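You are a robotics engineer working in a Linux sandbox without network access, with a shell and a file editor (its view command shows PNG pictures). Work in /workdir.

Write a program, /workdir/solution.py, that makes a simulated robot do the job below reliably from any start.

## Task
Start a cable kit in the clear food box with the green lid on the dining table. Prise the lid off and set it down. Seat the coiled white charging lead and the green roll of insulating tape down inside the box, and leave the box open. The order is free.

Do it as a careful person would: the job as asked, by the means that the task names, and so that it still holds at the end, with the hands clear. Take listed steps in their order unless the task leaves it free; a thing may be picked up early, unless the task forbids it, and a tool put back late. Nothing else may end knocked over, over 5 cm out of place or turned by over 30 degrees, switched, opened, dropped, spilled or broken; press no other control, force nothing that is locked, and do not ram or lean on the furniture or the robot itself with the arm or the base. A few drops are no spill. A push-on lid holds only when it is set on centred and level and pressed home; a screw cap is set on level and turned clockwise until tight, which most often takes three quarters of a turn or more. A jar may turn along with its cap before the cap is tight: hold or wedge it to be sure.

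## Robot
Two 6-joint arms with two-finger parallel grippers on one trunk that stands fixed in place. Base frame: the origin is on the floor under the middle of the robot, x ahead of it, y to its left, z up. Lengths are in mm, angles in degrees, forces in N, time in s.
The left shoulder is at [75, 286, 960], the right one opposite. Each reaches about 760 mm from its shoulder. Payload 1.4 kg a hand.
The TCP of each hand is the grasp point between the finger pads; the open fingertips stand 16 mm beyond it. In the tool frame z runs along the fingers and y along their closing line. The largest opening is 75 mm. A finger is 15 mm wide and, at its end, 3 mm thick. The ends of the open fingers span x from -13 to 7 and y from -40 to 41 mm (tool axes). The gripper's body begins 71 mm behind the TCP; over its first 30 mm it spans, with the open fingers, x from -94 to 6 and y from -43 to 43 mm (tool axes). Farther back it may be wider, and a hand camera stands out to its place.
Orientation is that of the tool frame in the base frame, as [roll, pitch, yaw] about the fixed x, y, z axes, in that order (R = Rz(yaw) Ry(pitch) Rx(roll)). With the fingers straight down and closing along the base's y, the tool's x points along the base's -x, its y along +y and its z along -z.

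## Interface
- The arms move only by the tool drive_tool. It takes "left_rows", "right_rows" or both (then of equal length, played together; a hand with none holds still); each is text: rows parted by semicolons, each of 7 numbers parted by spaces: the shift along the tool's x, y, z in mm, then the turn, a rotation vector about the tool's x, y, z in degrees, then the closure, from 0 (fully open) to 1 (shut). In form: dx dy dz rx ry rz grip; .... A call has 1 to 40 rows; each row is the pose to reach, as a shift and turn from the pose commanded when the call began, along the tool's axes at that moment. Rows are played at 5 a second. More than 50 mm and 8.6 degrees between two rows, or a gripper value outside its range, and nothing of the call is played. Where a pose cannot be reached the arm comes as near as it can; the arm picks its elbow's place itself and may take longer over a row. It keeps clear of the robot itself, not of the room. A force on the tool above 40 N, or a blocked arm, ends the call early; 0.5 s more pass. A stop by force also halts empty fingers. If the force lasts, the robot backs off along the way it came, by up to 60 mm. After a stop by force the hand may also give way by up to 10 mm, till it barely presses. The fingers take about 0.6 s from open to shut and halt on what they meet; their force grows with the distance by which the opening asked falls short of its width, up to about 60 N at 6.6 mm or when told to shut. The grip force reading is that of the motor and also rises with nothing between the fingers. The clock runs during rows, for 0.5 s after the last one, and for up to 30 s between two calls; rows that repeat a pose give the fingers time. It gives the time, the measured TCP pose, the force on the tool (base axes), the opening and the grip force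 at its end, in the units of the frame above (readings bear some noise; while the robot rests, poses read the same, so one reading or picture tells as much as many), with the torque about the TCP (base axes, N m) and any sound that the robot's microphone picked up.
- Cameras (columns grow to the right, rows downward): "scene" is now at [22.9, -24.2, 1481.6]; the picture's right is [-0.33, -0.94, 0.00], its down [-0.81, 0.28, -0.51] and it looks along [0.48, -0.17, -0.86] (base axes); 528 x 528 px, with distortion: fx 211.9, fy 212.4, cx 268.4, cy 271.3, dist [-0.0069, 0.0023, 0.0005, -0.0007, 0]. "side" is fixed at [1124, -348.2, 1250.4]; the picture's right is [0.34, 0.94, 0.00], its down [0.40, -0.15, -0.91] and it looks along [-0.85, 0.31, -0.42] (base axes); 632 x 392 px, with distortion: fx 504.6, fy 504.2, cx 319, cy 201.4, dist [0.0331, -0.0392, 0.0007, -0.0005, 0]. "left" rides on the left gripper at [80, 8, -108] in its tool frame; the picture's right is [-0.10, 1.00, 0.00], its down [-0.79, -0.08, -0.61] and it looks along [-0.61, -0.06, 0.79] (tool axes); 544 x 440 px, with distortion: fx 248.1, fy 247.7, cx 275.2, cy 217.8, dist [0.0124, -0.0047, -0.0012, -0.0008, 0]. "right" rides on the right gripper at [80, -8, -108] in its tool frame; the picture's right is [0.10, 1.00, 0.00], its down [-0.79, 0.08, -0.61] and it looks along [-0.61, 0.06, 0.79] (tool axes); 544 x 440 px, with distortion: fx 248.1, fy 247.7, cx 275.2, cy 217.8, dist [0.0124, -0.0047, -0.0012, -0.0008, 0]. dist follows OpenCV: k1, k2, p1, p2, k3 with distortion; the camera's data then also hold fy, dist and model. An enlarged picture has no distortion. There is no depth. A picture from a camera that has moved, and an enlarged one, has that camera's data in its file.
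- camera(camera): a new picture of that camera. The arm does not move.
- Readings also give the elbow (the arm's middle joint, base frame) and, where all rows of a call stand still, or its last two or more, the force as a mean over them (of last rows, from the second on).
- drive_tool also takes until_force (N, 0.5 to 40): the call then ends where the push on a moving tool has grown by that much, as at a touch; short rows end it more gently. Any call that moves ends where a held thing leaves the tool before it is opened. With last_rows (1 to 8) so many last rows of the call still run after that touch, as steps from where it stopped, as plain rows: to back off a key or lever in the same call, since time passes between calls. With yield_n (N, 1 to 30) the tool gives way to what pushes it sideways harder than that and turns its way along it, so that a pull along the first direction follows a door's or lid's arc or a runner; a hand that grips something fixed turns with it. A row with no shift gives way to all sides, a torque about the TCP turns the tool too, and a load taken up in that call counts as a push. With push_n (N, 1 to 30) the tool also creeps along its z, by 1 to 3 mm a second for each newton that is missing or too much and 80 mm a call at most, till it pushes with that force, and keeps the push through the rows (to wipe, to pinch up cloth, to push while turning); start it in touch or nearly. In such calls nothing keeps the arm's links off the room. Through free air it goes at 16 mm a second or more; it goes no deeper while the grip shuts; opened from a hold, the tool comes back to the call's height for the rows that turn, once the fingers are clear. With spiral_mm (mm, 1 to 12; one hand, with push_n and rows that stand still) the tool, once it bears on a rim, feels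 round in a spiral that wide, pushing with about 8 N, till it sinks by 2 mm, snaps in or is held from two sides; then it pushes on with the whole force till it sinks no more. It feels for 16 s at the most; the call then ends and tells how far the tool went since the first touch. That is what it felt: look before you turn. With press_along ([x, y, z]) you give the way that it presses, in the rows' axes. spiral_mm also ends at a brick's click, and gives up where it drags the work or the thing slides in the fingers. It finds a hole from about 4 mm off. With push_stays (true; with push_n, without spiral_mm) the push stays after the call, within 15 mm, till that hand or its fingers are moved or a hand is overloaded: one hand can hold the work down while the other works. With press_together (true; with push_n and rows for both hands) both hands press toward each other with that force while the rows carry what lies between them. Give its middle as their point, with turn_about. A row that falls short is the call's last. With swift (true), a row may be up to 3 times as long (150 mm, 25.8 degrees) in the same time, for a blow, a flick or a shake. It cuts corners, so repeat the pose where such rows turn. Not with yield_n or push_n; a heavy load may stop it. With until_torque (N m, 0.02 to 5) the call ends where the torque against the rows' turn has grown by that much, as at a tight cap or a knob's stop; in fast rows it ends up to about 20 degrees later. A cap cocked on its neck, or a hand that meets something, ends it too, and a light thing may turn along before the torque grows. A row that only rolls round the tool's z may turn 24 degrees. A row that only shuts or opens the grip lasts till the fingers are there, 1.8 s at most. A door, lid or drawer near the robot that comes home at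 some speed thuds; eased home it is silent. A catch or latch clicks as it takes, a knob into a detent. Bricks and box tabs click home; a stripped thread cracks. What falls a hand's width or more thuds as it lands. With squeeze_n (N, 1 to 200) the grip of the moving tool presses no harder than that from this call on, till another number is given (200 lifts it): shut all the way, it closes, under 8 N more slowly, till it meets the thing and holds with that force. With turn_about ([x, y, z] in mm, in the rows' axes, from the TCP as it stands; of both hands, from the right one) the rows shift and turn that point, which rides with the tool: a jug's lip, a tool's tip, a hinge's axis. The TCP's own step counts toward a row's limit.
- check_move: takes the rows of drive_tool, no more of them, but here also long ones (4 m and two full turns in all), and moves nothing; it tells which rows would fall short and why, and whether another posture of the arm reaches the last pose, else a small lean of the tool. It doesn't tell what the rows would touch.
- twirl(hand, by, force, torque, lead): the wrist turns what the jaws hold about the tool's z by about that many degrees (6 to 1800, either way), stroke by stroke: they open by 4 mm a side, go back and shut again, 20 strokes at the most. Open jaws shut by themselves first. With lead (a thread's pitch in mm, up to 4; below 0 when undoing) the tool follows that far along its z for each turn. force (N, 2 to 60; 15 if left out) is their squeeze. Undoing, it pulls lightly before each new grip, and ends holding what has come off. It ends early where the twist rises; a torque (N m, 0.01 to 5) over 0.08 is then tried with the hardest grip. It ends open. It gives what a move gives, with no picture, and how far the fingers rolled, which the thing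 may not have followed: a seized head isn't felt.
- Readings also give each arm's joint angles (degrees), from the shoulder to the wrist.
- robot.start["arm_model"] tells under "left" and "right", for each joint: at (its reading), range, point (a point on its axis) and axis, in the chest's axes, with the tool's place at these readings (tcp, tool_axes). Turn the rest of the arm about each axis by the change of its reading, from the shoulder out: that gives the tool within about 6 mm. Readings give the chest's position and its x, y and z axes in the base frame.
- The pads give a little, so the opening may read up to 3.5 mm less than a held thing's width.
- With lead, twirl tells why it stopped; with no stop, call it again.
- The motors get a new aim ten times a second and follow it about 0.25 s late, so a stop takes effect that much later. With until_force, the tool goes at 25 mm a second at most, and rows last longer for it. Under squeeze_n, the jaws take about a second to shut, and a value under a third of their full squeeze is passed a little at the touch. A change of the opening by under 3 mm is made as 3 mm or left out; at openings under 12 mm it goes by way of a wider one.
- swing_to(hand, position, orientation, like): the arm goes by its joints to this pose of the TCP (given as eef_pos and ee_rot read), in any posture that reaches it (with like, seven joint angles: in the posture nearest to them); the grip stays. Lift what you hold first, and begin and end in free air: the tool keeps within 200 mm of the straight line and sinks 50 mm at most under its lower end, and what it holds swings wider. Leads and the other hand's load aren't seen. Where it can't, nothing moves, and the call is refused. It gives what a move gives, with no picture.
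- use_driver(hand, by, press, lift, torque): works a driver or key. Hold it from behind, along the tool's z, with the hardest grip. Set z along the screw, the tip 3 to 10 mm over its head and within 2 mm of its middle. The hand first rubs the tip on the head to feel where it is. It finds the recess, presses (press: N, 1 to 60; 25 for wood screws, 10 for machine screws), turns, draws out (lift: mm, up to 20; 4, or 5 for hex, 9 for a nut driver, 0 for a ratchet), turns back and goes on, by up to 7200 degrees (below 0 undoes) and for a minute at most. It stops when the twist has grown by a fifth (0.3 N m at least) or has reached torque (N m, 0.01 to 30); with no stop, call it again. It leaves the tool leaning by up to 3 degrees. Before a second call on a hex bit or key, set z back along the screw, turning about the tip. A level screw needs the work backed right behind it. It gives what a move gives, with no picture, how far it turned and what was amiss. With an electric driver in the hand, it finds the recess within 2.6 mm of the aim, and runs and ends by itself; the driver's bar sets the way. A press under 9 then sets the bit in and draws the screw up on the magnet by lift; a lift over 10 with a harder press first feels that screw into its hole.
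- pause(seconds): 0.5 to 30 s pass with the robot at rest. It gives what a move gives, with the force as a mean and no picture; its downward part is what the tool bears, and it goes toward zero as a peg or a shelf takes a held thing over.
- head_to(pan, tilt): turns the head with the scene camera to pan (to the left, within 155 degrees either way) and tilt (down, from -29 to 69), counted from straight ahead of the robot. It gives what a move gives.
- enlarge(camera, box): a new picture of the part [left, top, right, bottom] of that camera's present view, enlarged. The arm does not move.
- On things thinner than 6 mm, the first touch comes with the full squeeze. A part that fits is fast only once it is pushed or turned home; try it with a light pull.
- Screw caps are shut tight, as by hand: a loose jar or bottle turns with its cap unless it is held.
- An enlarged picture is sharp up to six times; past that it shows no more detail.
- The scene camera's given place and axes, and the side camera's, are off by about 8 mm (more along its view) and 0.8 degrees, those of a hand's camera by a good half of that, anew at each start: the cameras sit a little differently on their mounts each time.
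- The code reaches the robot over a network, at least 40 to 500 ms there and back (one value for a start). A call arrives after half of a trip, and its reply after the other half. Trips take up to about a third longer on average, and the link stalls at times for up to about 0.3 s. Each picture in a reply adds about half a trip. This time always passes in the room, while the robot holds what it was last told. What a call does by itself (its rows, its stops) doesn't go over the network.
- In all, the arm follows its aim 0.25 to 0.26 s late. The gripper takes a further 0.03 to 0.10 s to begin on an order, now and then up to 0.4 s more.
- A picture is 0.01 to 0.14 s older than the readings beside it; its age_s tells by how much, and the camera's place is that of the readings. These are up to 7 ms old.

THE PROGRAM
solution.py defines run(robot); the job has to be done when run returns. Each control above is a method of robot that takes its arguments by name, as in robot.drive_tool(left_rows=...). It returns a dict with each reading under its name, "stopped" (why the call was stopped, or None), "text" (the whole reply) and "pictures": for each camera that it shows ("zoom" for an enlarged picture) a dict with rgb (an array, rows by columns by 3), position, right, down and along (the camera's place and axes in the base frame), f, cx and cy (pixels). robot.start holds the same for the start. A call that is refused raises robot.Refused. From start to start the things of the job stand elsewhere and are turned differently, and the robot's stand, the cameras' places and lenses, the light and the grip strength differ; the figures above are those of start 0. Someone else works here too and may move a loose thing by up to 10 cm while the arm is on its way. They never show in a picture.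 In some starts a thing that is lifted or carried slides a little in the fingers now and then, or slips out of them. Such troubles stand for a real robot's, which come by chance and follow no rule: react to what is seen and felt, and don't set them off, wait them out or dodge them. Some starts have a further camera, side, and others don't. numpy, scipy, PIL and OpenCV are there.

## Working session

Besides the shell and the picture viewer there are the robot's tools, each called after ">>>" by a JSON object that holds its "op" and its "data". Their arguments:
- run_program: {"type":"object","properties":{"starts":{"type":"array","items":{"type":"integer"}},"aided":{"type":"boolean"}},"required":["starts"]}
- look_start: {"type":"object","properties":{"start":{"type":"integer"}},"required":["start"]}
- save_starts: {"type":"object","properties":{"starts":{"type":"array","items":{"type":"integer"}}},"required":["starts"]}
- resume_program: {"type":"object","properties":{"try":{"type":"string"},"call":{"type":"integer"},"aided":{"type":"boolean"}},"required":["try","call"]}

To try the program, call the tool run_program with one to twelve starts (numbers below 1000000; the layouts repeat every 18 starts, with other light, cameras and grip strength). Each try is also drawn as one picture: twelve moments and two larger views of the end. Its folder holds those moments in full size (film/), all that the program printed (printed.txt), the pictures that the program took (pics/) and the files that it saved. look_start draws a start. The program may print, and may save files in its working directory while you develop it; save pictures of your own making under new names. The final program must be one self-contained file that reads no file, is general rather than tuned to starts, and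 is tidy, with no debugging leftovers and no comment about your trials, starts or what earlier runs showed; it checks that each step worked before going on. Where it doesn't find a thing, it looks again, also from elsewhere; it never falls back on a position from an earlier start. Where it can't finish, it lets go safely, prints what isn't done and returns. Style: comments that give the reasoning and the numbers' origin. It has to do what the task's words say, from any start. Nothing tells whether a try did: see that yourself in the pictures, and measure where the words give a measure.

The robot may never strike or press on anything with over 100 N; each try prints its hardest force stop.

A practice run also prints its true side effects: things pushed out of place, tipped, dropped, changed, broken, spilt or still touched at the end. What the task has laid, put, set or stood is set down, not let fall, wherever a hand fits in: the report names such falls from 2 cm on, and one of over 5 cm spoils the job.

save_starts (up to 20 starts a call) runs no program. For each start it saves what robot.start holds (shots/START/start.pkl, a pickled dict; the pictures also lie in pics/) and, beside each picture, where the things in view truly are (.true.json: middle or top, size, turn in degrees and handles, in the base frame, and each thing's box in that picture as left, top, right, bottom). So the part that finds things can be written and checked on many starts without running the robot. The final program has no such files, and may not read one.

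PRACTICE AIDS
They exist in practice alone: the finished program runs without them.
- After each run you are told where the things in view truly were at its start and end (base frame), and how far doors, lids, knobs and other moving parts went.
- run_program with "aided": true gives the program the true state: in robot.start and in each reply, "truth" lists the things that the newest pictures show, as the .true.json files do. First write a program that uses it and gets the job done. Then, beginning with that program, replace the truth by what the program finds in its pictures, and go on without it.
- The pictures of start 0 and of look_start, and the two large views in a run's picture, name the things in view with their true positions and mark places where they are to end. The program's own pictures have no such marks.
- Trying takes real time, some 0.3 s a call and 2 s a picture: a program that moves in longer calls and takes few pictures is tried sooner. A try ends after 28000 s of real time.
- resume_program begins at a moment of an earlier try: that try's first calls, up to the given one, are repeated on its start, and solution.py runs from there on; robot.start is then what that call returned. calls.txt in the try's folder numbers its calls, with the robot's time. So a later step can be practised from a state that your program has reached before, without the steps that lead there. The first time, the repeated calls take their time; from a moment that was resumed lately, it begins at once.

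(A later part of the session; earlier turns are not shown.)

```bash
cd /workdir/src; cat 45_room.py 50_prise.py 55_lid.py
```

```text
# ---------------------------------------------------------------- room for the hands

class Kind:
    """The outer form of a thing: an upright prism over the curve |x/a|^power + |y/b|^power = 1.
    The thing's frame is at the middle of its top."""

    def __init__(self, name, a, b, height, power=2.0):
        self.name, self.a, self.b, self.height, self.power = name, a, b, height, power

    def outside(self, local):
        """About how far points in the thing's frame lie outside its outline, seen from above."""
        x, y = abs(local[..., 0]) + 1e-6, abs(local[..., 1]) + 1e-6
        size = ((x / self.a) ** self.power + (y / self.b) ** self.power) ** (1 / self.power)
        slope = np.hypot((x / self.a / size) ** (self.power - 1) / self.a,
                         (y / self.b / size) ** (self.power - 1) / self.b)
        return (size - 1) / slope

    def room(self, pose, points):
        """How near points come to the thing."""
        local = within(pose, points)
        return float(np.maximum(self.outside(local), local[..., 2]).min())


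LID_KIND = Kind("lid", LID_A, LID_B, LID_THICK, SQUARENESS)
BOX = Kind("box", 88.0, 65.0, 69.0, SQUARENESS)
TAPE = Kind("tape", 31.0, 31.0, 19.0)
COIL = Kind("lead", 48.0, 35.0, 22.0)


def finger_points(gap):
    """Points on the fingers in tool axes. From a tip of 14 by 3 mm, a finger grows wider toward -x
    and thicker; the sizes are from pictures of the hands."""
    points = []
    for z in np.arange(16, -63, -6.0):
        edge = np.interp(-z, [-16, 15, 40, 48], [-7, -34, -62, -90])
        thick = np.interp(-z, [-16, 64], [3, 22])
        points += [(x, y * side, z) for x in np.linspace(edge, 7, 6)
                   for y in (gap / 2, gap / 2 + thick) for side in (1, -1)]
    return np.array(points)


def palm_points(arm):
    """Points on the rest of a hand in tool axes: the fingers' rail, the wrist and the camera."""
    rail = list(itertools.product(np.linspace(-94, 6, 8), np.linspace(-43, 43, 7), (-71, -86, -101)))
    wrist = [ring(33, 33, z, count=12) + [-44, 0, 0] for z in (-115, -140, -170, -200)]
    camera = np.array(list(itertools.product((-14, 0, 14), repeat=3))) + [80, 8 * arm.sign, -118]
    return np.concatenate([rail, *wrist, camera])


def hand_points(arm, gap):
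    return np.r_[finger_points(gap), palm_points(arm)]


def room_for(points, things):
    """How near points come to any of the things, which are given as {kind: pose}."""
    return min([kind.room(pose, points) for kind, pose in things.items()], default=np.inf)


# ---------------------------------------------------------------- prising the lid

# The box is too light to stay down when its lid is lifted, and too wide for a hand. So one hand,
# the spreader, sets its lower fingertip on the wall and its upper one under the lid's skirt, and
# opens. The other hand backs the lid from the far side, which gives the lower tip its friction.
# They work near a corner: there the clamp strains the seal too, and the skirt lifts more easily.
SKIRT = 5.0  # how far the lid stands out over the wall
SPREAD_GAP = 10.0  # the opening at which the spreader comes in
TIP_CORNER = np.array([7.0, 0.0, 16.0])  # the fingertips' corner on the camera's side
# The spreader's heading into the wall and its pitch. The lower tip grips only while the fingers
# meet the wall at about 45 degrees; the flatter slant has the hand's rail just clear of the table.
SLANTS = (51, 19), (56, 25)
LEAD = 7.5  # the lower tip is nearer by this angle, a little over the wall's taper, so it alone bears
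PLACE = -0.46  # the upper tip's place in half lengths of the side: there the corner's bend begins
BACKING_POINT = np.array([-20.0, 0.0, 1.0])  # on the fingers' slanted edges
BACKING_PITCH = 42.0  # sets these edges upright
# The clamp's force and the spreader's opening, step by step. An arm blocks from about 28 N on.
PRISING = [(4, 10), (8, 10)] + [(force, gap) for force in (12, 15, 19, 24) for gap in (10, 10, 17, 24)]


def facing(lid):
    """The lid's frame, turned by quarters till its x points ahead, and its half sizes along x and y."""
    quarters = round(yaw_of(lid) / 90)
    return (lid[0], lid[1] @ turn(UP * -90 * quarters)), *((LID_B, LID_A) if quarters % 2 else (LID_A, LID_B))


def edge_frame(lid, sign, place):
    """The frame on the left (+1) or right edge of the lid's top, with its x along the edge."""
    frame, a, b = facing(lid)
    y, y_before = b * (1 - abs(np.array([place, place - 0.1])) ** SQUARENESS) ** (1 / SQUARENESS)
    return chain(frame, lying(place * a, sign * y, 0, heading_of([0.1 * a, sign * (y - y_before)])))


def spreader_axes(sign, heading, pitch):
    """Tool axes at the left (+1) or right wall, rolled so that the lower tip leads."""
    z = aim(-heading * sign, pitch)[:, 2]
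    inward = np.array([0, -sign, 0.0])
    across = inward - z * (z @ inward)
    along_wall = unit(np.cross(z, across))
    along_wall *= -np.sign(along_wall[2])
    lean = np.arcsin(np.sin(np.radians(LEAD)) / length(across))
    down = along_wall * np.cos(lean) + unit(across) * np.sin(lean)
    return np.c_[np.cross(down * sign, z), down * sign, z]


def spreader_pose(arm, lid, slant, out=0, up=0):
    """The pose that has the upper fingertip at the wall, 2 mm under the skirt."""
    axes = spreader_axes(arm.sign, *slant)
    tip = np.array([0, arm.sign * (out - SKIRT), up - LID_THICK - 2])
    return chain(edge_frame(lid, arm.sign, PLACE),
                 (tip - axes @ (TIP_CORNER - [0, arm.sign * (SPREAD_GAP / 2 + 3), 0]), axes))


def backer_pose(arm, lid, out=0, up=0):
    """The pose that has both open fingers on the lid's edge, the outer one facing the spreader."""
    frame, a, b = facing(lid)
    axes = aim(-90 * arm.sign, BACKING_PITCH)
    edge = np.array([33 - 0.6 * a, arm.sign * (b + out), up - 3])
    return chain(frame, (edge - axes @ BACKING_POINT, axes))


def lid_from_hand(body, arm, lid):
    """The lid's pose as one hand sees it nearby, which takes out what calibration leaves over."""
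    fit = fit_green(body.look(arm), LID, lid, [4] * 3 + [1.5] * 3, arm.pose[0])
    if fit is None or length(fit[0][0] - lid[0]) > 20:
        raise Trouble("the lid is not where it was seen")
    return fit[0]


def spreading_ways(body, lid):
    """The hands, places and slants that are in reach, each with the points that the hand sweeps."""
    ways = {}
    for arm, slant in itertools.product(body.arms, SLANTS):
        poses = [spreader_pose(arm, lid, slant, out) for out in (0, 12, 25)]
        backer = body.other(arm)
        if arm.reaches(poses[0]) and backer.reaches(backer_pose(backer, lid)):
            ways[arm, slant] = np.concatenate([placed(pose, hand_points(arm, 26)) for pose in poses])
    return ways


def prise(body, lid, spreader, slant):
    """One go at the lid. True if the seal was heard to pop."""
    backer = body.other(spreader)
    seen = lid

    def stand(out, up=0):
        return {spreader: spreader_pose(spreader, seen, slant, out, up),
                backer: backer_pose(backer, lid, out, up)}

    spreader.gap_command, backer.gap_command = SPREAD_GAP, 66
    body.go(stand(50, 70), 40)
    for out, up in ((25, 25), (12, 0)):
        seen = lid_from_hand(body, spreader, seen)
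        body.go(stand(out, up), 15, exact=True)
    seen = lid_from_hand(body, spreader, seen)
    body.go(stand(2), 5, exact=True)
    touch, trim = stand(-1), {spreader: 0, backer: 0}
    inward = facing(lid)[0][1][:, 1] * -spreader.sign
    lower_tip = TIP_CORNER + [0, spreader.sign * (SPREAD_GAP / 2 + 3), 0]

    def clamp(push):
        # The spreader pushes square to the wall, which leans by 6 degrees. The backer bears higher
        # up, and leans down a little to keep the box from tipping.
        body.ease({spreader: spreader.pressing(touch[spreader], (inward + UP / 10) * push, lower_tip) + trim[spreader],
                   backer: backer.pressing(touch[backer], -(inward + UP / 5) * push, BACKING_POINT) + trim[backer]})

    body.sounds = ""
    try:
        for force, gap in PRISING:
            spreader.gap_command = gap
            clamp(force)
            if force > 10 and gap > 20: Dbg.probe(body, spreader, seen)
            if "pop" in body.sounds:
                print('popped at', force, gap)
                break
            if gap == SPREAD_GAP:  # all but the give along the push is made up for
                for arm, (p, R) in touch.items():
                    trim[arm] = trim[arm] + arm.angles((p + inward * ((arm.pose[0] - p) @ inward), R)) - arm.q
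    finally:
        if "pop" in body.sounds:  # lets the lid down on the rim again
            spreader.gap_command = SPREAD_GAP
        body.ease({arm: arm.angles(pose) for arm, pose in stand(0, 2).items()}, rows=8)
        body.go(stand(20, 4), 6)
        body.go(stand(45, 50), 20)
    return "pop" in body.sounds


# ---------------------------------------------------------------- moving the lid

# The loose lid is pinched where it stands out over the wall, with the hand nearly level.
PINCH_GAP = 26.0
PINCH_PITCH = 5.0
LAYING_PITCH = 15.0  # keeps the hand's rail off the table while the lid's far edge is on it


def pinch_pose(arm, lid, heading, out=0, up=0):
    """The pose with the lid's edge between the fingers. The lower tip goes 2 mm beyond the wall:
    the box yields, and so the finger is surely as far under the skirt as it can be."""
    frame, _, half = facing(lid)
    axes = aim(-heading * arm.sign, PINCH_PITCH, -90 * arm.sign)
    tip = np.array([-half * np.cos(np.radians(heading)), arm.sign * (half - SKIRT - 2 + out), up - LID_THICK / 2])
    return chain(frame, (tip - axes @ [0, 0, 16], axes))


def laying_pose(arm, held, place, heading, table):
    """The pose that has the held lid's middle over a place and its far edge on the table."""
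    axes = aim(heading, LAYING_PITCH, -90 * arm.sign)
    lid = chain((np.zeros(3), axes), held)
    return np.r_[place[:2] - lid[0][:2], table - placed(lid, LID)[:, 2].min()], axes


def laying_place(body, arm, held, box, things):
    """The nearest bare place for the lid and the heading for the hand, with a cost; or None."""
    places = []
    for ahead, aside, heading in itertools.product(range(-20, 241, 20), range(0, 381, 20), (80, 60, 40)):
        place = box[0] + [ahead, aside * arm.sign, 0]
        places.append((np.hypot(ahead, aside) + (80 - heading), place, -heading * arm.sign))
    hand = hand_points(arm, 36)
    for cost, place, heading in sorted(places, key=lambda place: place[0]):
        pose = laying_pose(arm, held, place, heading, body.table)
        outline = placed(chain(pose, held), LID[::3]) * [1, 1, 0] + UP * body.table
        if outline[:, 0].min() < box[0][0] - 110 or outline[:, 0].max() > box[0][0] + 230:
            continue
        flat = lying(*place[:2], 0, yaw_of(chain(pose, held)))
        if any(LID_KIND.outside(within(flat, thing[0])) < 0 for thing in things.values()):
            continue
        back = pose[0] - 30 * level(heading) - 16 * UP, pose[1]
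        if (room_for(outline, {BOX: box}) > 25 and room_for(outline, things) > 35
                and room_for(np.r_[placed(pose, hand), placed(back, hand)], {BOX: box, **things}) > 12
                and arm.reaches(pose) and arm.reaches(back)):
            return cost, place, heading
    return None


def held_lid(body, arm, expected):
    """The lid's pose in the hand, as its camera sees it."""
    fit = fit_green(body.look(arm), LID, chain(arm.pose, expected), [4] * 3 + [6] * 3, arm.pose[0])
    if fit is None or arm.gap < 3:
        raise Trouble("the lid is not in the hand")
    return within(arm.pose, fit[0][0]), arm.pose[1].T @ fit[0][1]


def take_lid_off(body, lid, box, things):
    plans = []
    for arm in body.arms:
        heading = next((h for h in (90, 86, 82, 78, 74) if all(
            arm.reaches(pinch_pose(arm, lid, h, out, up)) for out, up in ((0, 0), (30, 0), (0, 30)))), None)
        if heading:
            pose = pinch_pose(arm, lid, heading)
            flat = pose[0], aim(-heading * arm.sign, 0, -90 * arm.sign)  # the lid lines up with the pads
            held = within(flat, lid[0]), flat[1].T @ lid[1]
            spot = laying_place(body, arm, held, box, things)
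            room = room_for(placed(pinch_pose(arm, lid, heading, 15), hand_points(arm, PINCH_GAP)), things)
            if spot:
                plans.append((spot[0] + 10 * (90 - heading) - 10 * min(room, 15), arm, heading, held, spot))
    if not plans:
        raise Trouble("there is no room for the lid")
    _, arm, heading, held, (_, place, laying_heading) = min(plans, key=lambda plan: plan[0])
    print('pinch', arm.side, heading, place, laying_heading, held[0], turn_of(held[1]))
    stand_back(body, [body.other(arm)])
    arm.gap_command = PINCH_GAP
    body.go({arm: pinch_pose(arm, lid, heading, 50, 60)})
    for out, up in ((30, 25), (14, 0)):
        lid = lid_from_hand(body, arm, lid)
        body.go({arm: pinch_pose(arm, lid, heading, out, up)}, 15, exact=True)
    lid = lid_from_hand(body, arm, lid)
    body.go({arm: pinch_pose(arm, lid, heading)}, 4, exact=True)
    Dbg.snap(body, arm)
    body.grip({arm: 0})
    Dbg.snap(body, arm)
    body.go({arm: pinch_pose(arm, lid, heading, 2, 40)}, 5)
    held = held_lid(body, arm, held)
    print('held', held[0], turn_of(held[1]), arm.gap)
    Dbg.snap(body, arm)
    pose = laying_pose(arm, held, place, laying_heading, body.table)
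    high = aim(laying_heading, PINCH_PITCH, -90 * arm.sign)
    body.go({arm: (np.r_[pose[0][:2], arm.pose[0][2]], high)}, 15)
    body.go({arm: (pose[0] + 15 * UP, pose[1])}, 12, exact=True)
    held = held_lid(body, arm, held)
    print('held', held[0], turn_of(held[1]), arm.gap)
    pose = laying_pose(arm, held, place, laying_heading, body.table - 1)
    body.go({arm: pose}, 4, exact=True)
    Dbg.snap(body, arm)
    # The near edge sinks with the lower finger, till that is just over the table.
    for gap in (18, 27, 36):
        arm.gap_command = gap
        spare = placed(pose, hand_points(arm, 36))[:, 2].min() - body.table - 4
        body.go({arm: (pose[0] - UP * spare * (gap - 9) / 27, pose[1])}, 3)
    Dbg.snap(body, arm)
    body.shift(arm, -25 * level(laying_heading), speed=6)
    Dbg.snap(body, arm)
    stand_back(body, [arm])
```

```bash
cd /workdir/src; cat 90_debug.py x5.py x11.py; cd ../dev; cat off.py vw.py r6.py lay.py; python3 lay.py
```

```text
# ---- debug layer
import pickle,sys,time
np.set_printoptions(precision=1,suppress=True,linewidth=170)
class Dbg: last=None; truth=None; n=0; verbose=True; log=[]; body=None; snaps={}
def thing(n):
    t=[t for t in Dbg.truth if t['name']==n and 'centre' in t and t['centre'][0]<790]
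    return t[0] if t else Dbg.known.get(n)
Dbg.known={}; Dbg.said={}
def tr():
    if not Dbg.truth: return ''
    o=[]
    for n,k in (('food box','box'),('lid','lid'),('coiled charging lead','coil'),('insulating tape','tape')):
        t=thing(n)
        if t:
            s=f"{k} {[int(round(v)) for v in t['centre']]} y{t['yaw']:.0f} t{t['tilt']}"
            if Dbg.said.get(k)!=s: o.append(s)
            Dbg.said[k]=s; Dbg.known[n]=t
    return ' | '.join(o)
_call=Body.call
def call(self,name,**a):
    r=_call(self,name,**a); Dbg.n+=1; Dbg.body=self; Dbg.last=r if 'left_eef_pos' in r else Dbg.last
    if r.get('truth'): Dbg.truth=r['truth']
    t=tr()
    if name=='drive_tool' and (Dbg.verbose or (t and Dbg.verbose is not None) or r.get('heard') or r['stopped']):
        s=' ; '.join(f"{arm.side[0]} {arm.pose[0]} F{np.array(r[arm.side+'_wrist_force']).round().astype(int)} g{arm.gap:.0f}" for arm in self.arms if arm.side+'_rows' in a)
        print(f'[{Dbg.n}]',s,r['stopped'] or '',r.get('heard') or '',t)
    elif t and Dbg.verbose is not None: print(f'[{Dbg.n}]',name,t)
    if 'short' in r['text'] or 'reach' in r['text']: print('   TEXT',r['text'][:300])
    if Dbg.n-1 in Dbg.snaps or True:
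        pass
    return r
Body.call=call
def state(b): return dict(table=b.table,head=b.head_error.copy(),arms=[(a.offset.copy(),a.mount.copy(),a.command.copy(),a.gap_command) for a in b.arms])
_play=Body.play
def play(self,*a,**k):
    r=_play(self,*a,**k); Dbg.snaps[Dbg.n]=state(self); return r
Body.play=play
_look=Body.look
def look(self,arm=None,box=None):
    v=_look(self,arm,box); v.n=Dbg.n; Dbg.snaps[Dbg.n]=state(self)
    Dbg.log.append(dict(n=Dbg.n,side=arm and arm.side,box=box,rgb=cv2.imencode('.png',v.rgb)[1],matrix=v.matrix,dist=v.distortion,pose=v.pose,hand=arm and arm.pose,gap=arm and arm.gap,
        truth={n:thing(n) for n in ('food box','lid','coiled charging lead','insulating tape')} if Dbg.truth else None,tag=sys._getframe(2 if sys._getframe(1).f_code.co_name=='look_closely' else 1).f_code.co_name,table=self.table))
    return v
Body.look=look
_fit=fit_green
def fit_green(view,shape,guess,spread,pivot=None):
    f=_fit(view,shape,guess,spread,pivot)
    if Dbg.verbose:
        if f: print('   fit',getattr(view,'n',''),view.arm and view.arm.side[0],len(f[1]),f[0][0],'d',f[0][0]-guess[0],'rot',turn_of(f[0][1]),*(('tool',within(f[0],view.arm.pose[0]),'y',(f[0][1].T@view.arm.pose[1][:,1]*100).round()) if view.arm else ()))
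        else: print('   fit',getattr(view,'n',''),'NONE')
    return f
_adjust=adjust
def adjust(body,lid,s):
    t=time.process_time(); r=_adjust(body,lid,s); print('adjust',len(s),r[0][0],round(yaw_of(r[0]),1),'worst %.2f'%r[1],body.left.offset,body.right.offset,body.head_error,body.left.mount,body.right.mount,'%.1fs'%(time.process_time()-t)); return r
def side(body,X,w=90):
    p=Dbg.start['pictures']['side']; d=np.array(X,float)-p['position']; z=d@p['along']; u,v=p['cx']+p['f']*(d@p['right'])/z,p['cy']+p['f']*(d@p['down'])/z
    h=w*392/632; u=np.clip(u,w,632-w); v=np.clip(v,h,392-h)
    body.call('enlarge',camera='side',box=[int(u-w),int(v-h),int(u+w),int(v+h)])
def begin(robot,resume=None):
    Dbg.truth=robot.start.get('truth'); Dbg.start=robot.start
    if resume:
        run,n=resume; st,snaps=pickle.load(open(f'/workdir/runs/{run}/state.pkl','rb')); Dbg.start=st
        class R: start={**st,**{k:v for k,v in robot.start.items() if k not in('arm_model','chest position','chest axes')}}
        body=Body(R); body.robot=robot; s=snaps[max(k for k in snaps if k<=n)]; Dbg.n=n; Dbg.snaps={k:v for k,v in snaps.items() if k<=n}
        body.table=s['table']; body.head_error=s['head']
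        for a,(o,m,c,g) in zip(body.arms,s['arms']): a.offset,a.mount,a.command,a.gap_command=o,m,c,g
    else: body=Body(robot)
    print(tr()); return body
def finish():
    st=dict(Dbg.start); st['pictures']={k:{a:b for a,b in p.items() if a!='rgb'} for k,p in st['pictures'].items()}
    pickle.dump((st,Dbg.snaps),open('state.pkl','wb')); pickle.dump(Dbg.log,open('views.pkl','wb'))
def true_pose(n,dz=0):
    t=thing(n); return lying(*(np.array(t['centre'],float)+[0,0,dz]),t['yaw']+90*('lead' in n))
def snap(body,arm):
    if 'side' in Dbg.start['pictures'] and Dbg.snaps_on: side(body,arm.pose[0]+arm.pose[1][:,2]*50,110)
Dbg.snap=staticmethod(snap); Dbg.snaps_on=True
def true_things():
    return {TAPE:true_pose('insulating tape',9.5),COIL:true_pose('coiled charging lead',11)}
def true_things_cal(body,shift):
    t=true_things(); return {TAPE:(t[TAPE][0]+shift,t[TAPE][1]),Kind('c',52,52,22):(t[COIL][0]+shift,t[COIL][1])}
def probe(body,S,lid):
    if not Dbg.probing: return
    f=(_fit(body.look(S),LID,lid,[8]*3+[4]*3,S.pose[0]) or (lid,))[0]; d=np.array([0,S.sign*(S.gap/2+3),0])
    u,l=within(f,placed(S.pose,TIP_CORNER-d)),within(f,placed(S.pose,TIP_CORNER+d)); z=f[1].T@S.pose[1]
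    print(f"   g{S.gap:.1f} G{Dbg.last[S.side+'_grasp_force']} up {u[0]:.0f},{abs(u[1]):.1f},{u[2]:.1f} low {l[0]:.1f},{abs(l[1]):.1f},{l[2]:.1f} lead {np.degrees(np.arcsin(-z[1,1])):.1f} nz {abs(z[1,2]):.2f} p {np.degrees(np.arcsin(-z[2,2])):.0f} z{S.pose[0][2]:.0f}",np.array(Dbg.last[S.side+'_wrist_force']).round().astype(int),np.array(Dbg.last[body.other(S).side+'_wrist_force']).round().astype(int),f"y{thing('food box')['yaw']:.0f},{thing('lid')['yaw']:.0f} t{thing('food box')['tilt']},{thing('lid')['tilt']}" if Dbg.truth else '',body.sounds)
Dbg.probe=staticmethod(probe); Dbg.probing=True
def run(robot):
    body=begin(robot); Dbg.verbose=None
    try:
        calibrate_mounts(body,body.arms); lid=calibrate(body)
        shift=lid[0]-true_pose('lid',5)[0]; print('shift',shift)
        t=true_things(); things={k:(p[0]+shift,p[1]) for k,p in t.items()}; tried=[]
        whole=body.look()
        for p in things.values(): body.look_closely(whole,p[0],80)
        for _ in range(3):
          try:
            ways={w:room_for(p,things) for w,p in spreading_ways(body,lid).items()}
            ways={w:-min(r,20)+10*SLANTS.index(w[1])+30*tried.count(w) for w,r in ways.items() if r>8}
            if not ways: print('no place'); return
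            way=min(ways,key=ways.get); tried.append(way); print('way',way[0].side,way[1:])
            if prise(body,lid,*way): break
          except Trouble as e: print('TROUBLE',e)
          stand_back(body); lid=find_lid(body,body.table+73)[0]
        else: print('NO POP'); return
        stand_back(body); lid=find_lid(body,body.table+74)[0]
        box=lying(*lid[0][:2],body.table+69,yaw_of(lid)); Dbg.verbose=False
        take_lid_off(body,lid,box,things)
        whole=body.look(); body.look_closely(whole,box[0]-30*UP,130)
    except Trouble as e: print('TROUBLE',e)
    finally: finish()
def run(robot):
    body=begin(robot,('044_start0',94)); Dbg.verbose=True
    try:
        shift=np.array([8.4,5,-.2])
        for A,name,dz,local,turned,gap in ((body.right,'coiled charging lead',11,[0,-1.5,0],0,75),(body.right,'coiled charging lead',11,[0,-1.5,0],15,75),(body.right,'coiled charging lead',11,[0,-1.5,0],-15,75),(body.left,'insulating tape',9.5,[0,24,0],None,30)):
            c=true_pose(name,dz); c=c[0]+shift,(c[1] if turned is not None else turn(UP*-20))
            h=wrapped(yaw_of(c)+(turned or 0),180); R=aim(h,70); tip=placed(c,local)-UP*(2*dz-6)
            P=lambda up:(tip+UP*up-R@[0,0,16],R); print(name,h,A.reaches(P(0)))
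            A.gap_command=gap; body.go({A:P(90)},exact=True); body.look(A); body.go({A:P(30)},exact=True); body.look(A)
            body.go({A:P(0)},6,exact=True); body.look(A); body.grip({A:0},20); print('GAP',A.gap); body.go({A:P(30)},10); body.look(A); body.go({A:P(0)},6,exact=True)
            body.grip({A:gap}); body.go({A:P(90)},15); body.look(A)
    except Trouble as e: print('TROUBLE',e)
    finally: finish()
import glob,pickle,sys,json
for f in sorted(glob.glob('/workdir/src/[1-8]*.py')): exec(compile(open(f).read(),f,'exec'))
np.set_printoptions(precision=1,suppress=True,linewidth=170)
def start(n): return pickle.load(open(f'/workdir/shots/{n}/start.pkl','rb'))
def body_of(n):
    class R: pass
    R.start=start(n); return Body(R)
exec(open('/workdir/dev/off.py').read())
class V(View):
    def __init__(s,d):
        s.__dict__.update(d=d,rgb=cv2.imdecode(d['rgb'],1),matrix=d['matrix'],distortion=d['dist'],focal=d['matrix'][0,0],arm=d['side'],n=d['n'],truth=d['truth'],tag=d['tag'],table=d['table'],box=d['box'])
    @property
    def pose(s): return s.d['pose']
def views(run): return [V(d) for d in pickle.load(open(glob.glob(f'/workdir/runs/{run}*/views.pkl')[0],'rb'))]
def show(name,ims,cols,w=None):
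    if w: ims=[cv2.resize(i,(w,int(i.shape[0]*w/i.shape[1])),interpolation=cv2.INTER_AREA) for i in ims]
    H=max(i.shape[0] for i in ims); W=max(i.shape[1] for i in ims)
    ims=[np.pad(i if i.ndim==3 else np.dstack([i]*3),((0,H-i.shape[0]),(0,W-i.shape[1]),(0,0))) for i in ims]; ims+=[ims[0]*0]*(-len(ims)%cols)
    cv2.imwrite(f'/workdir/pics/{name}.png',np.vstack([np.hstack(ims[i:i+cols]) for i in range(0,len(ims),cols)])[...,::-1])
def label(im,t):
    im=np.ascontiguousarray(im); cv2.putText(im,str(t),(3,16),0,.55,(255,0,255),2); return im
exec(open('/workdir/dev/vw.py').read())
vs=[v for v in views(sys.argv[1]) if v.n>=int(sys.argv[2])][:int(sys.argv[3])]
for v in vs: print(v.n,v.tag,v.d['hand'] and v.d['hand'][0],v.truth and {k:(t['centre'],t['yaw'],t['tilt']) for k,t in v.truth.items() if k in('lid','food box')})
show('t',[label(np.rot90((255*(v.rgb/255)**.7).astype(np.uint8),int(sys.argv[5])),v.n) for v in vs],int(sys.argv[4]))
import pickle, json, glob
import numpy as np
def lay(i):
    th={}
    for f in glob.glob(f'/workdir/shots/{i}/pics/*.true.json'):
        for t in json.load(open(f))['things']:
            c=t.get('centre')
            if c is None: continue
            if t['name']=='lid' and c[0]>780: continue
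            th[t['name']]=t
    return th
if __name__=='__main__':
  for i in range(18):
    th=lay(i); s=pickle.load(open(f'/workdir/shots/{i}/start.pkl','rb'))
    b=np.array(th['food box']['centre'])
    f=lambda n:(np.round(np.array(th[n]['centre'])-b)[:2].tolist(),th[n]['yaw']) if n in th else None
    print(i,b[:2],'tape',f('insulating tape'),'coil',f('coiled charging lead'),np.round(s['left_eef_pos']),np.round(s['right_eef_pos']),s['chest position'])
  for n,t in lay(0).items(): print(n,{k:v for k,v in t.items() if k!='box'})
0 [530. -50.] tape ([0.0, 157.0], -125.0) coil ([-6.0, -269.0], -144.0) [ 264.   66. 1021.] [ 296. -161. 1024.] [-0.0, -0.1, 960.1]
1 [530.   0.] tape ([33.0, 191.0], -39.0) coil ([59.0, -289.0], 52.0) [ 253.  101. 1021.] [ 303. -142. 1021.] [-0.0, 0.1, 960.0]
2 [480. -50.] tape ([88.0, 214.0], 135.0) coil ([114.0, -241.0], 135.0) [ 265.   66. 1022.] [ 303. -141. 1020.] [-0.1, 0.1, 960.1]
3 [530. -50.] tape ([49.0, 126.0], 140.0) coil ([-59.0, -231.0], -86.0) [ 266.   65. 1021.] [ 295. -156. 1020.] [-0.1, -0.0, 960.0]
4 [530.  50.] tape ([-30.0, 202.0], -52.0) coil ([117.0, -281.0], -40.0) [ 287.  173. 1020.] [ 259.  -88. 1021.] [0.0, -0.3, 960.1]
5 [530.  50.] tape ([-25.0, 149.0], 36.0) coil ([-18.0, -132.0], 33.0) [ 301.  141. 1021.] [ 258.  -87. 1021.] [-0.1, 0.1, 960.0]
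6 [530.  50.] tape ([-48.0, 137.0], -99.0) coil ([4.0, -151.0], 180.0) [ 287.  172. 1021.] [ 260.  -81. 1021.] [-0.2, -0.1, 960.0]
7 [480.  50.] tape ([21.0, 241.0], 7.0) coil ([60.0, -181.0], 87.0) [ 273.  192. 1020.] [ 263.  -70. 1020.] [-0.0, 0.1, 959.9]
8 [480. -50.] tape ([12.0, 189.0], -121.0) coil ([111.0, -157.0], -133.0) [ 258.   90. 1021.] [ 284. -176. 1021.] [-0.1, 0.1, 960.0]
9 [480.  50.] tape ([-62.0, 296.0], -42.0) coil ([134.0, -207.0], -96.0) [ 298.  151. 1021.] [ 262.  -75. 1021.] [-0.1, -0.1, 959.9]
10 [530.   0.] tape ([-76.0, 127.0], -132.0) coil ([-51.0, -248.0], -130.0) [ 257.   93. 1021.] [ 254. -102. 1020.] [-0.0, 0.1, 959.9]
11 [480.   0.] tape ([-95.0, 220.0], 174.0) coil ([-31.0, -195.0], 92.0) [ 247.  111. 1022.] [ 255.  -98. 1020.] [0.2, -0.1, 959.8]
12 [530. -50.] tape ([92.0, 156.0], 129.0) coil ([-85.0, -182.0], -52.0) [ 254.  102. 1020.] [ 288. -168. 1020.] [-0.1, 0.2, 959.8]
13 [530. -50.] tape ([35.0, 221.0], -175.0) coil ([76.0, -129.0], -2.0) [ 251.  111. 1020.] [ 299. -148. 1020.] [-0.0, 0.1, 960.0]
14 [480.  50.] tape ([-88.0, 150.0], 81.0) coil ([65.0, -156.0], 52.0) [ 282.  180. 1020.] [ 264.  -67. 1021.] [-0.2, 0.0, 960.1]
15 [580. -50.] tape ([51.0, 142.0], 151.0) coil ([90.0, -206.0], -110.0) [ 260.   78. 1021.] [ 249. -109. 1021.] [0.0, 0.1, 960.1]
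16 [580. -50.] tape ([89.0, 172.0], 103.0) coil ([11.0, -311.0], 162.0) [ 267.   61. 1021.] [ 276. -188. 1020.] [0.1, 0.0, 959.9]
17 [530.   0.] tape ([-7.0, 185.0], -114.0) coil ([169.0, -151.0], 129.0) [ 303.  138. 1021.] [ 253.  -99. 1020.] [-0.0, -0.0, 960.1]
food box {'name': 'food box', 'centre': [530.0, -50.0, 795.0], 'size': [176.0, 130.0, 69.0], 'yaw': 0.0, 'tilt': 0, 'foot_top_z': [760.0, 829.0]}
coiled charging lead {'name': 'coiled charging lead', 'centre': [524.0, -319.0, 771.0], 'size': [68.0, 65.0, 22.0], 'yaw': -144.0, 'tilt': 0, 'foot_top_z': [760.0, 782.0]}
insulating tape {'name': 'insulating tape', 'centre': [530.0, 107.0, 769.0], 'size': [62.0, 62.0, 19.0], 'yaw': -125.0, 'tilt': 0, 'foot_top_z': [760.0, 779.0]}
lid {'name': 'lid', 'centre': [530.0, -50.0, 828.0], 'size': [187.0, 138.0, 10.0], 'yaw': 0.0, 'tilt': 0, 'foot_top_z': [823.0, 833.0]}
```

```bash
cd /workdir; ls runs | tail -8; ls runs/047_start0 runs/047_start0/pics | head -50; cat runs/047_start0/printed.txt | cut -c1-170 | head -70; cat shots/0/pics/*scene*.true.json | python3 -c "
import json,sys
for t in json.load(sys.stdin)['things']: print(t)
"
```

```text
042_start11
042_start15
043_start0
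043_start2
044_start0
045_start0
046_start0
047_start0
runs/047_start0:
calls.txt
film
film.png
pics
printed.txt
solution.py
state.pkl
views.pkl

runs/047_start0/pics:
117_zoom.json
117_zoom.png
120_right.json
120_right.png
125_right.json
125_right.png
130_right.json
130_right.png
134_right.json
134_right.png
141_right.json
141_right.png
145_right.json
145_right.png
148_right.json
148_right.png
153_right.json
153_right.png
157_right.json
157_right.png
164_right.json
164_right.png
167_right.json
167_right.png
171_right.json
171_right.png
176_right.json
176_right.png
180_right.json
180_right.png
186_right.json
186_right.png
191_left.json
191_left.png
195_left.json
195_left.png
198_left.json
198_left.png
202_left.json
box [530, -53, 795] y-4 t0 | lid [661, 230, 765] y31 t0 | coil [524, -319, 771] y-144 t0 | tape [530, 107, 769] y-125 t0
coiled charging lead -54.0 True
[95] r [ 528.3 -309.6  873.9] F[-5  0  0] g75   
[96] r [ 528.  -310.8  872. ] F[-4  0  0] g75   
[98] r [ 529.8 -311.1  819.6] F[2 0 2] g75   
[99] r [ 526.2 -310.5  808.1] F[-5  0  1] g75   
[100] r [ 526.8 -310.   808.3] F[-5 -1  0] g75   
[102] r [ 530.  -310.4  798.4] F[-2  0  6] g75   
[103] r [ 529.5 -311.7  797. ] F[-2  1 13] g75   coil [524, -319, 771] y-144 t1
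[104] r [ 530.  -311.3  796.1] F[-6  1 18] g75   coil [525, -320, 771] y-144 t1
[106] r [ 547.2 -316.6  796.1] F[-4  0 14] g0   coil [567, -308, 771] y-144 t0
GAP 0.0
[107] r [ 524.6 -313.4  802.4] F[ 9  0 -2] g0   coil [548, -305, 771] y-146 t0
[109] r [ 530.5 -312.8  797.9] F[1 0 6] g0   coil [550, -305, 771] y-146 t0
[110] r [ 530.7 -312.   797. ] F[-4  0 12] g0   
[111] r [ 531.5 -311.4  795.9] F[-7 -1 18] g0   coil [551, -305, 771] y-146 t0
[112] r [ 557.8 -298.9  800.2] F[-2  1 13] g75   coil [551, -309, 771] y-146 t1
[113] r [ 525.6 -307.5  862.1] F[ 2  1 -3] g75   coil [516, -317, 771] y-148 t0
coiled charging lead -43.00000000000001 True
[115] r [ 518.6 -307.1  866.2] F[ 9  2 -1] g75   
[116] r [ 518.3 -309.3  869.1] F[3 1 0] g75   
[117] r [ 518.7 -309.5  870.5] F[ 0  0 -1] g75   
[119] r [ 520.7 -309.4  816.9] F[-1  1  2] g75   
[120] r [ 518.7 -309.1  811. ] F[-7  0  2] g75   
[122] r [ 521.2 -309.3  798. ] F[1 0 7] g75   
[123] r [ 521.1 -309.3  796.6] F[ 2  2 14] g75   coil [516, -317, 771] y-148 t1
[124] r [ 521.6 -309.4  795.8] F[-1  2 19] g75   coil [516, -318, 771] y-148 t1
[126] r [ 540.8 -316.4  796.3] F[-2 -1 15] g1   coil [550, -311, 771] y-152 t0
GAP 1.3
[127] r [ 513.7 -312.3  800.3] F[ 0  0 -3] g0   coil [529, -306, 771] y-153 t0
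[129] r [ 523.8 -311.3  798. ] F[0 0 6] g0   coil [530, -306, 771] y-153 t0
[130] r [ 524.2 -311.1  796.9] F[ 0 -1 12] g0   
[131] r [ 524.6 -310.8  795.7] F[-2  0 18] g0   coil [531, -306, 771] y-153 t0
[132] r [ 548.4 -300.1  799.7] F[-3  2 14] g75   coil [532, -318, 771] y-152 t0
[133] r [ 517.8 -305.9  862.5] F[ 0  1 -2] g75   coil [496, -323, 771] y-153 t0
coiled charging lead -78.0 True
[135] r [ 500.5 -311.3  867.1] F[ 1  0 -1] g75   
[136] r [ 502.1 -312.8  871.9] F[-2  0 -2] g75   
[138] r [ 504.5 -312.7  816.7] F[-3  0  1] g75   
[139] r [ 500.1 -312.3  809.2] F[-2 -1  1] g75   
[140] r [ 500.6 -312.8  809. ] F[-5  1 -1] g75   
[142] r [ 504.3 -312.5  798. ] F[6 1 8] g75   coil [496, -324, 771] y-153 t0
[143] r [ 504.4 -312.4  797.1] F[ 3  1 15] g75   coil [496, -324, 771] y-153 t1
[144] r [ 504.2 -313.   796.5] F[-2  1 20] g75   
[146] r [ 512.6 -318.2  795.6] F[-4 -1 18] g0   coil [530, -323, 771] y-152 t0
GAP 0.0
[147] r [ 497.3 -314.1  802.3] F[-4 -1 -1] g0   coil [516, -321, 771] y-152 t0
[149] r [ 504.7 -314.8  797.6] F[1 0 7] g0   
[150] r [ 505.2 -314.9  796.8] F[ 0  1 13] g0   coil [517, -321, 771] y-152 t0
[151] r [ 505.3 -314.1  795.7] F[-5  0 19] g0   
[152] r [ 536.7 -308.9  801.3] F[-1  2 16] g75   coil [515, -322, 771] y-152 t0
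[153] r [ 500.  -311.9  862.2] F[-4  0 -3] g75   coil [485, -323, 771] y-152 t0
insulating tape -20.0 True
[155] l [540.5 136.7 874.9] F[-12   4  -2] g30   
[156] l [541.3 136.7 872.1] F[-3  0  1] g30   
[157] l [542.6 136.1 869.4] F[-6  2  0] g30   
[159] l [544.5 135.9 817.7] F[1 0 2] g30   tape [498, 139, 770] y-122 t0
[160] l [540.  136.9 807.7] F[-5  2  1] g30   tape [462, 176, 769] y-120 t0
[161] l [540.1 136.9 807.9] F[-4  2  0] g30   
[163] l [544.2 136.4 788. ] F[0 0 1] g30   
[164] l [540.5 136.9 779.4] F[-2  0  1] g30   
[166] l [541.1 137.3 779. ] F[ 3 -1  2] g0   
GAP 0.0
[167] l [540.  139.2 801.4] F[-1 -1 -1] g0   
[169] l [544.  136.7 788.6] F[-3  1  2] g0   
[170] l [540.4 137.2 779.1] F[-6  2  2] g0   
[171] l [540.6 137.2 779.2] F[-5  2  1] g0   
[172] l [541.4 135.7 779. ] F[-6  2  0] g30   
[173] l [540.  137.2 859.6] F[-1  1 -2] g30   
{'name': 'food box', 'centre': [530.0, -50.0, 795.0], 'size': [176.0, 130.0, 69.0], 'yaw': 0.0, 'tilt': 0, 'foot_top_z': [760.0, 829.0], 'box': [219, 267, 249, 280]}
{'name': 'coiled charging lead', 'centre': [524.0, -319.0, 771.0], 'size': [68.0, 65.0, 22.0], 'yaw': -144.0, 'tilt': 0, 'foot_top_z': [760.0, 782.0]}
{'name': 'insulating tape', 'centre': [530.0, 107.0, 769.0], 'size': [62.0, 62.0, 19.0], 'yaw': -125.0, 'tilt': 0, 'foot_top_z': [760.0, 779.0]}
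{'name': 'lid', 'centre': [530.0, -50.0, 828.0], 'size': [187.0, 138.0, 10.0], 'yaw': 0.0, 'tilt': 0, 'foot_top_z': [823.0, 833.0], 'box': [208, 232, 250, 275]}
```

```bash
cd /workdir/dev; python3 r6.py 047 0 10 4 0
```

```text
97 run [ 528.  -310.8  872. ] {'food box': ([530.0, -53.0, 795.0], -4.0, 0), 'lid': ([661.0, 230.0, 765.0], 31.0, 0)}
101 run [ 526.8 -310.   808.3] {'food box': ([530.0, -53.0, 795.0], -4.0, 0), 'lid': ([661.0, 230.0, 765.0], 31.0, 0)}
105 run [ 530.  -311.3  796.1] {'food box': ([530.0, -53.0, 795.0], -4.0, 0), 'lid': ([661.0, 230.0, 765.0], 31.0, 0)}
108 run [ 524.6 -313.4  802.4] {'food box': ([530.0, -53.0, 795.0], -4.0, 0), 'lid': ([661.0, 230.0, 765.0], 31.0, 0)}
114 run [ 525.6 -307.5  862.1] {'food box': ([530.0, -53.0, 795.0], -4.0, 0), 'lid': ([661.0, 230.0, 765.0], 31.0, 0)}
118 run [ 518.7 -309.5  870.5] {'food box': ([530.0, -53.0, 795.0], -4.0, 0), 'lid': ([661.0, 230.0, 765.0], 31.0, 0)}
121 run [ 518.7 -309.1  811. ] {'food box': ([530.0, -53.0, 795.0], -4.0, 0), 'lid': ([661.0, 230.0, 765.0], 31.0, 0)}
125 run [ 521.6 -309.4  795.8] {'food box': ([530.0, -53.0, 795.0], -4.0, 0), 'lid': ([661.0, 230.0, 765.0], 31.0, 0)}
128 run [ 513.7 -312.3  800.3] {'food box': ([530.0, -53.0, 795.0], -4.0, 0), 'lid': ([661.0, 230.0, 765.0], 31.0, 0)}
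134 run [ 517.8 -305.9  862.5] {'food box': ([530.0, -53.0, 795.0], -4.0, 0), 'lid': ([661.0, 230.0, 765.0], 31.0, 0)}
```

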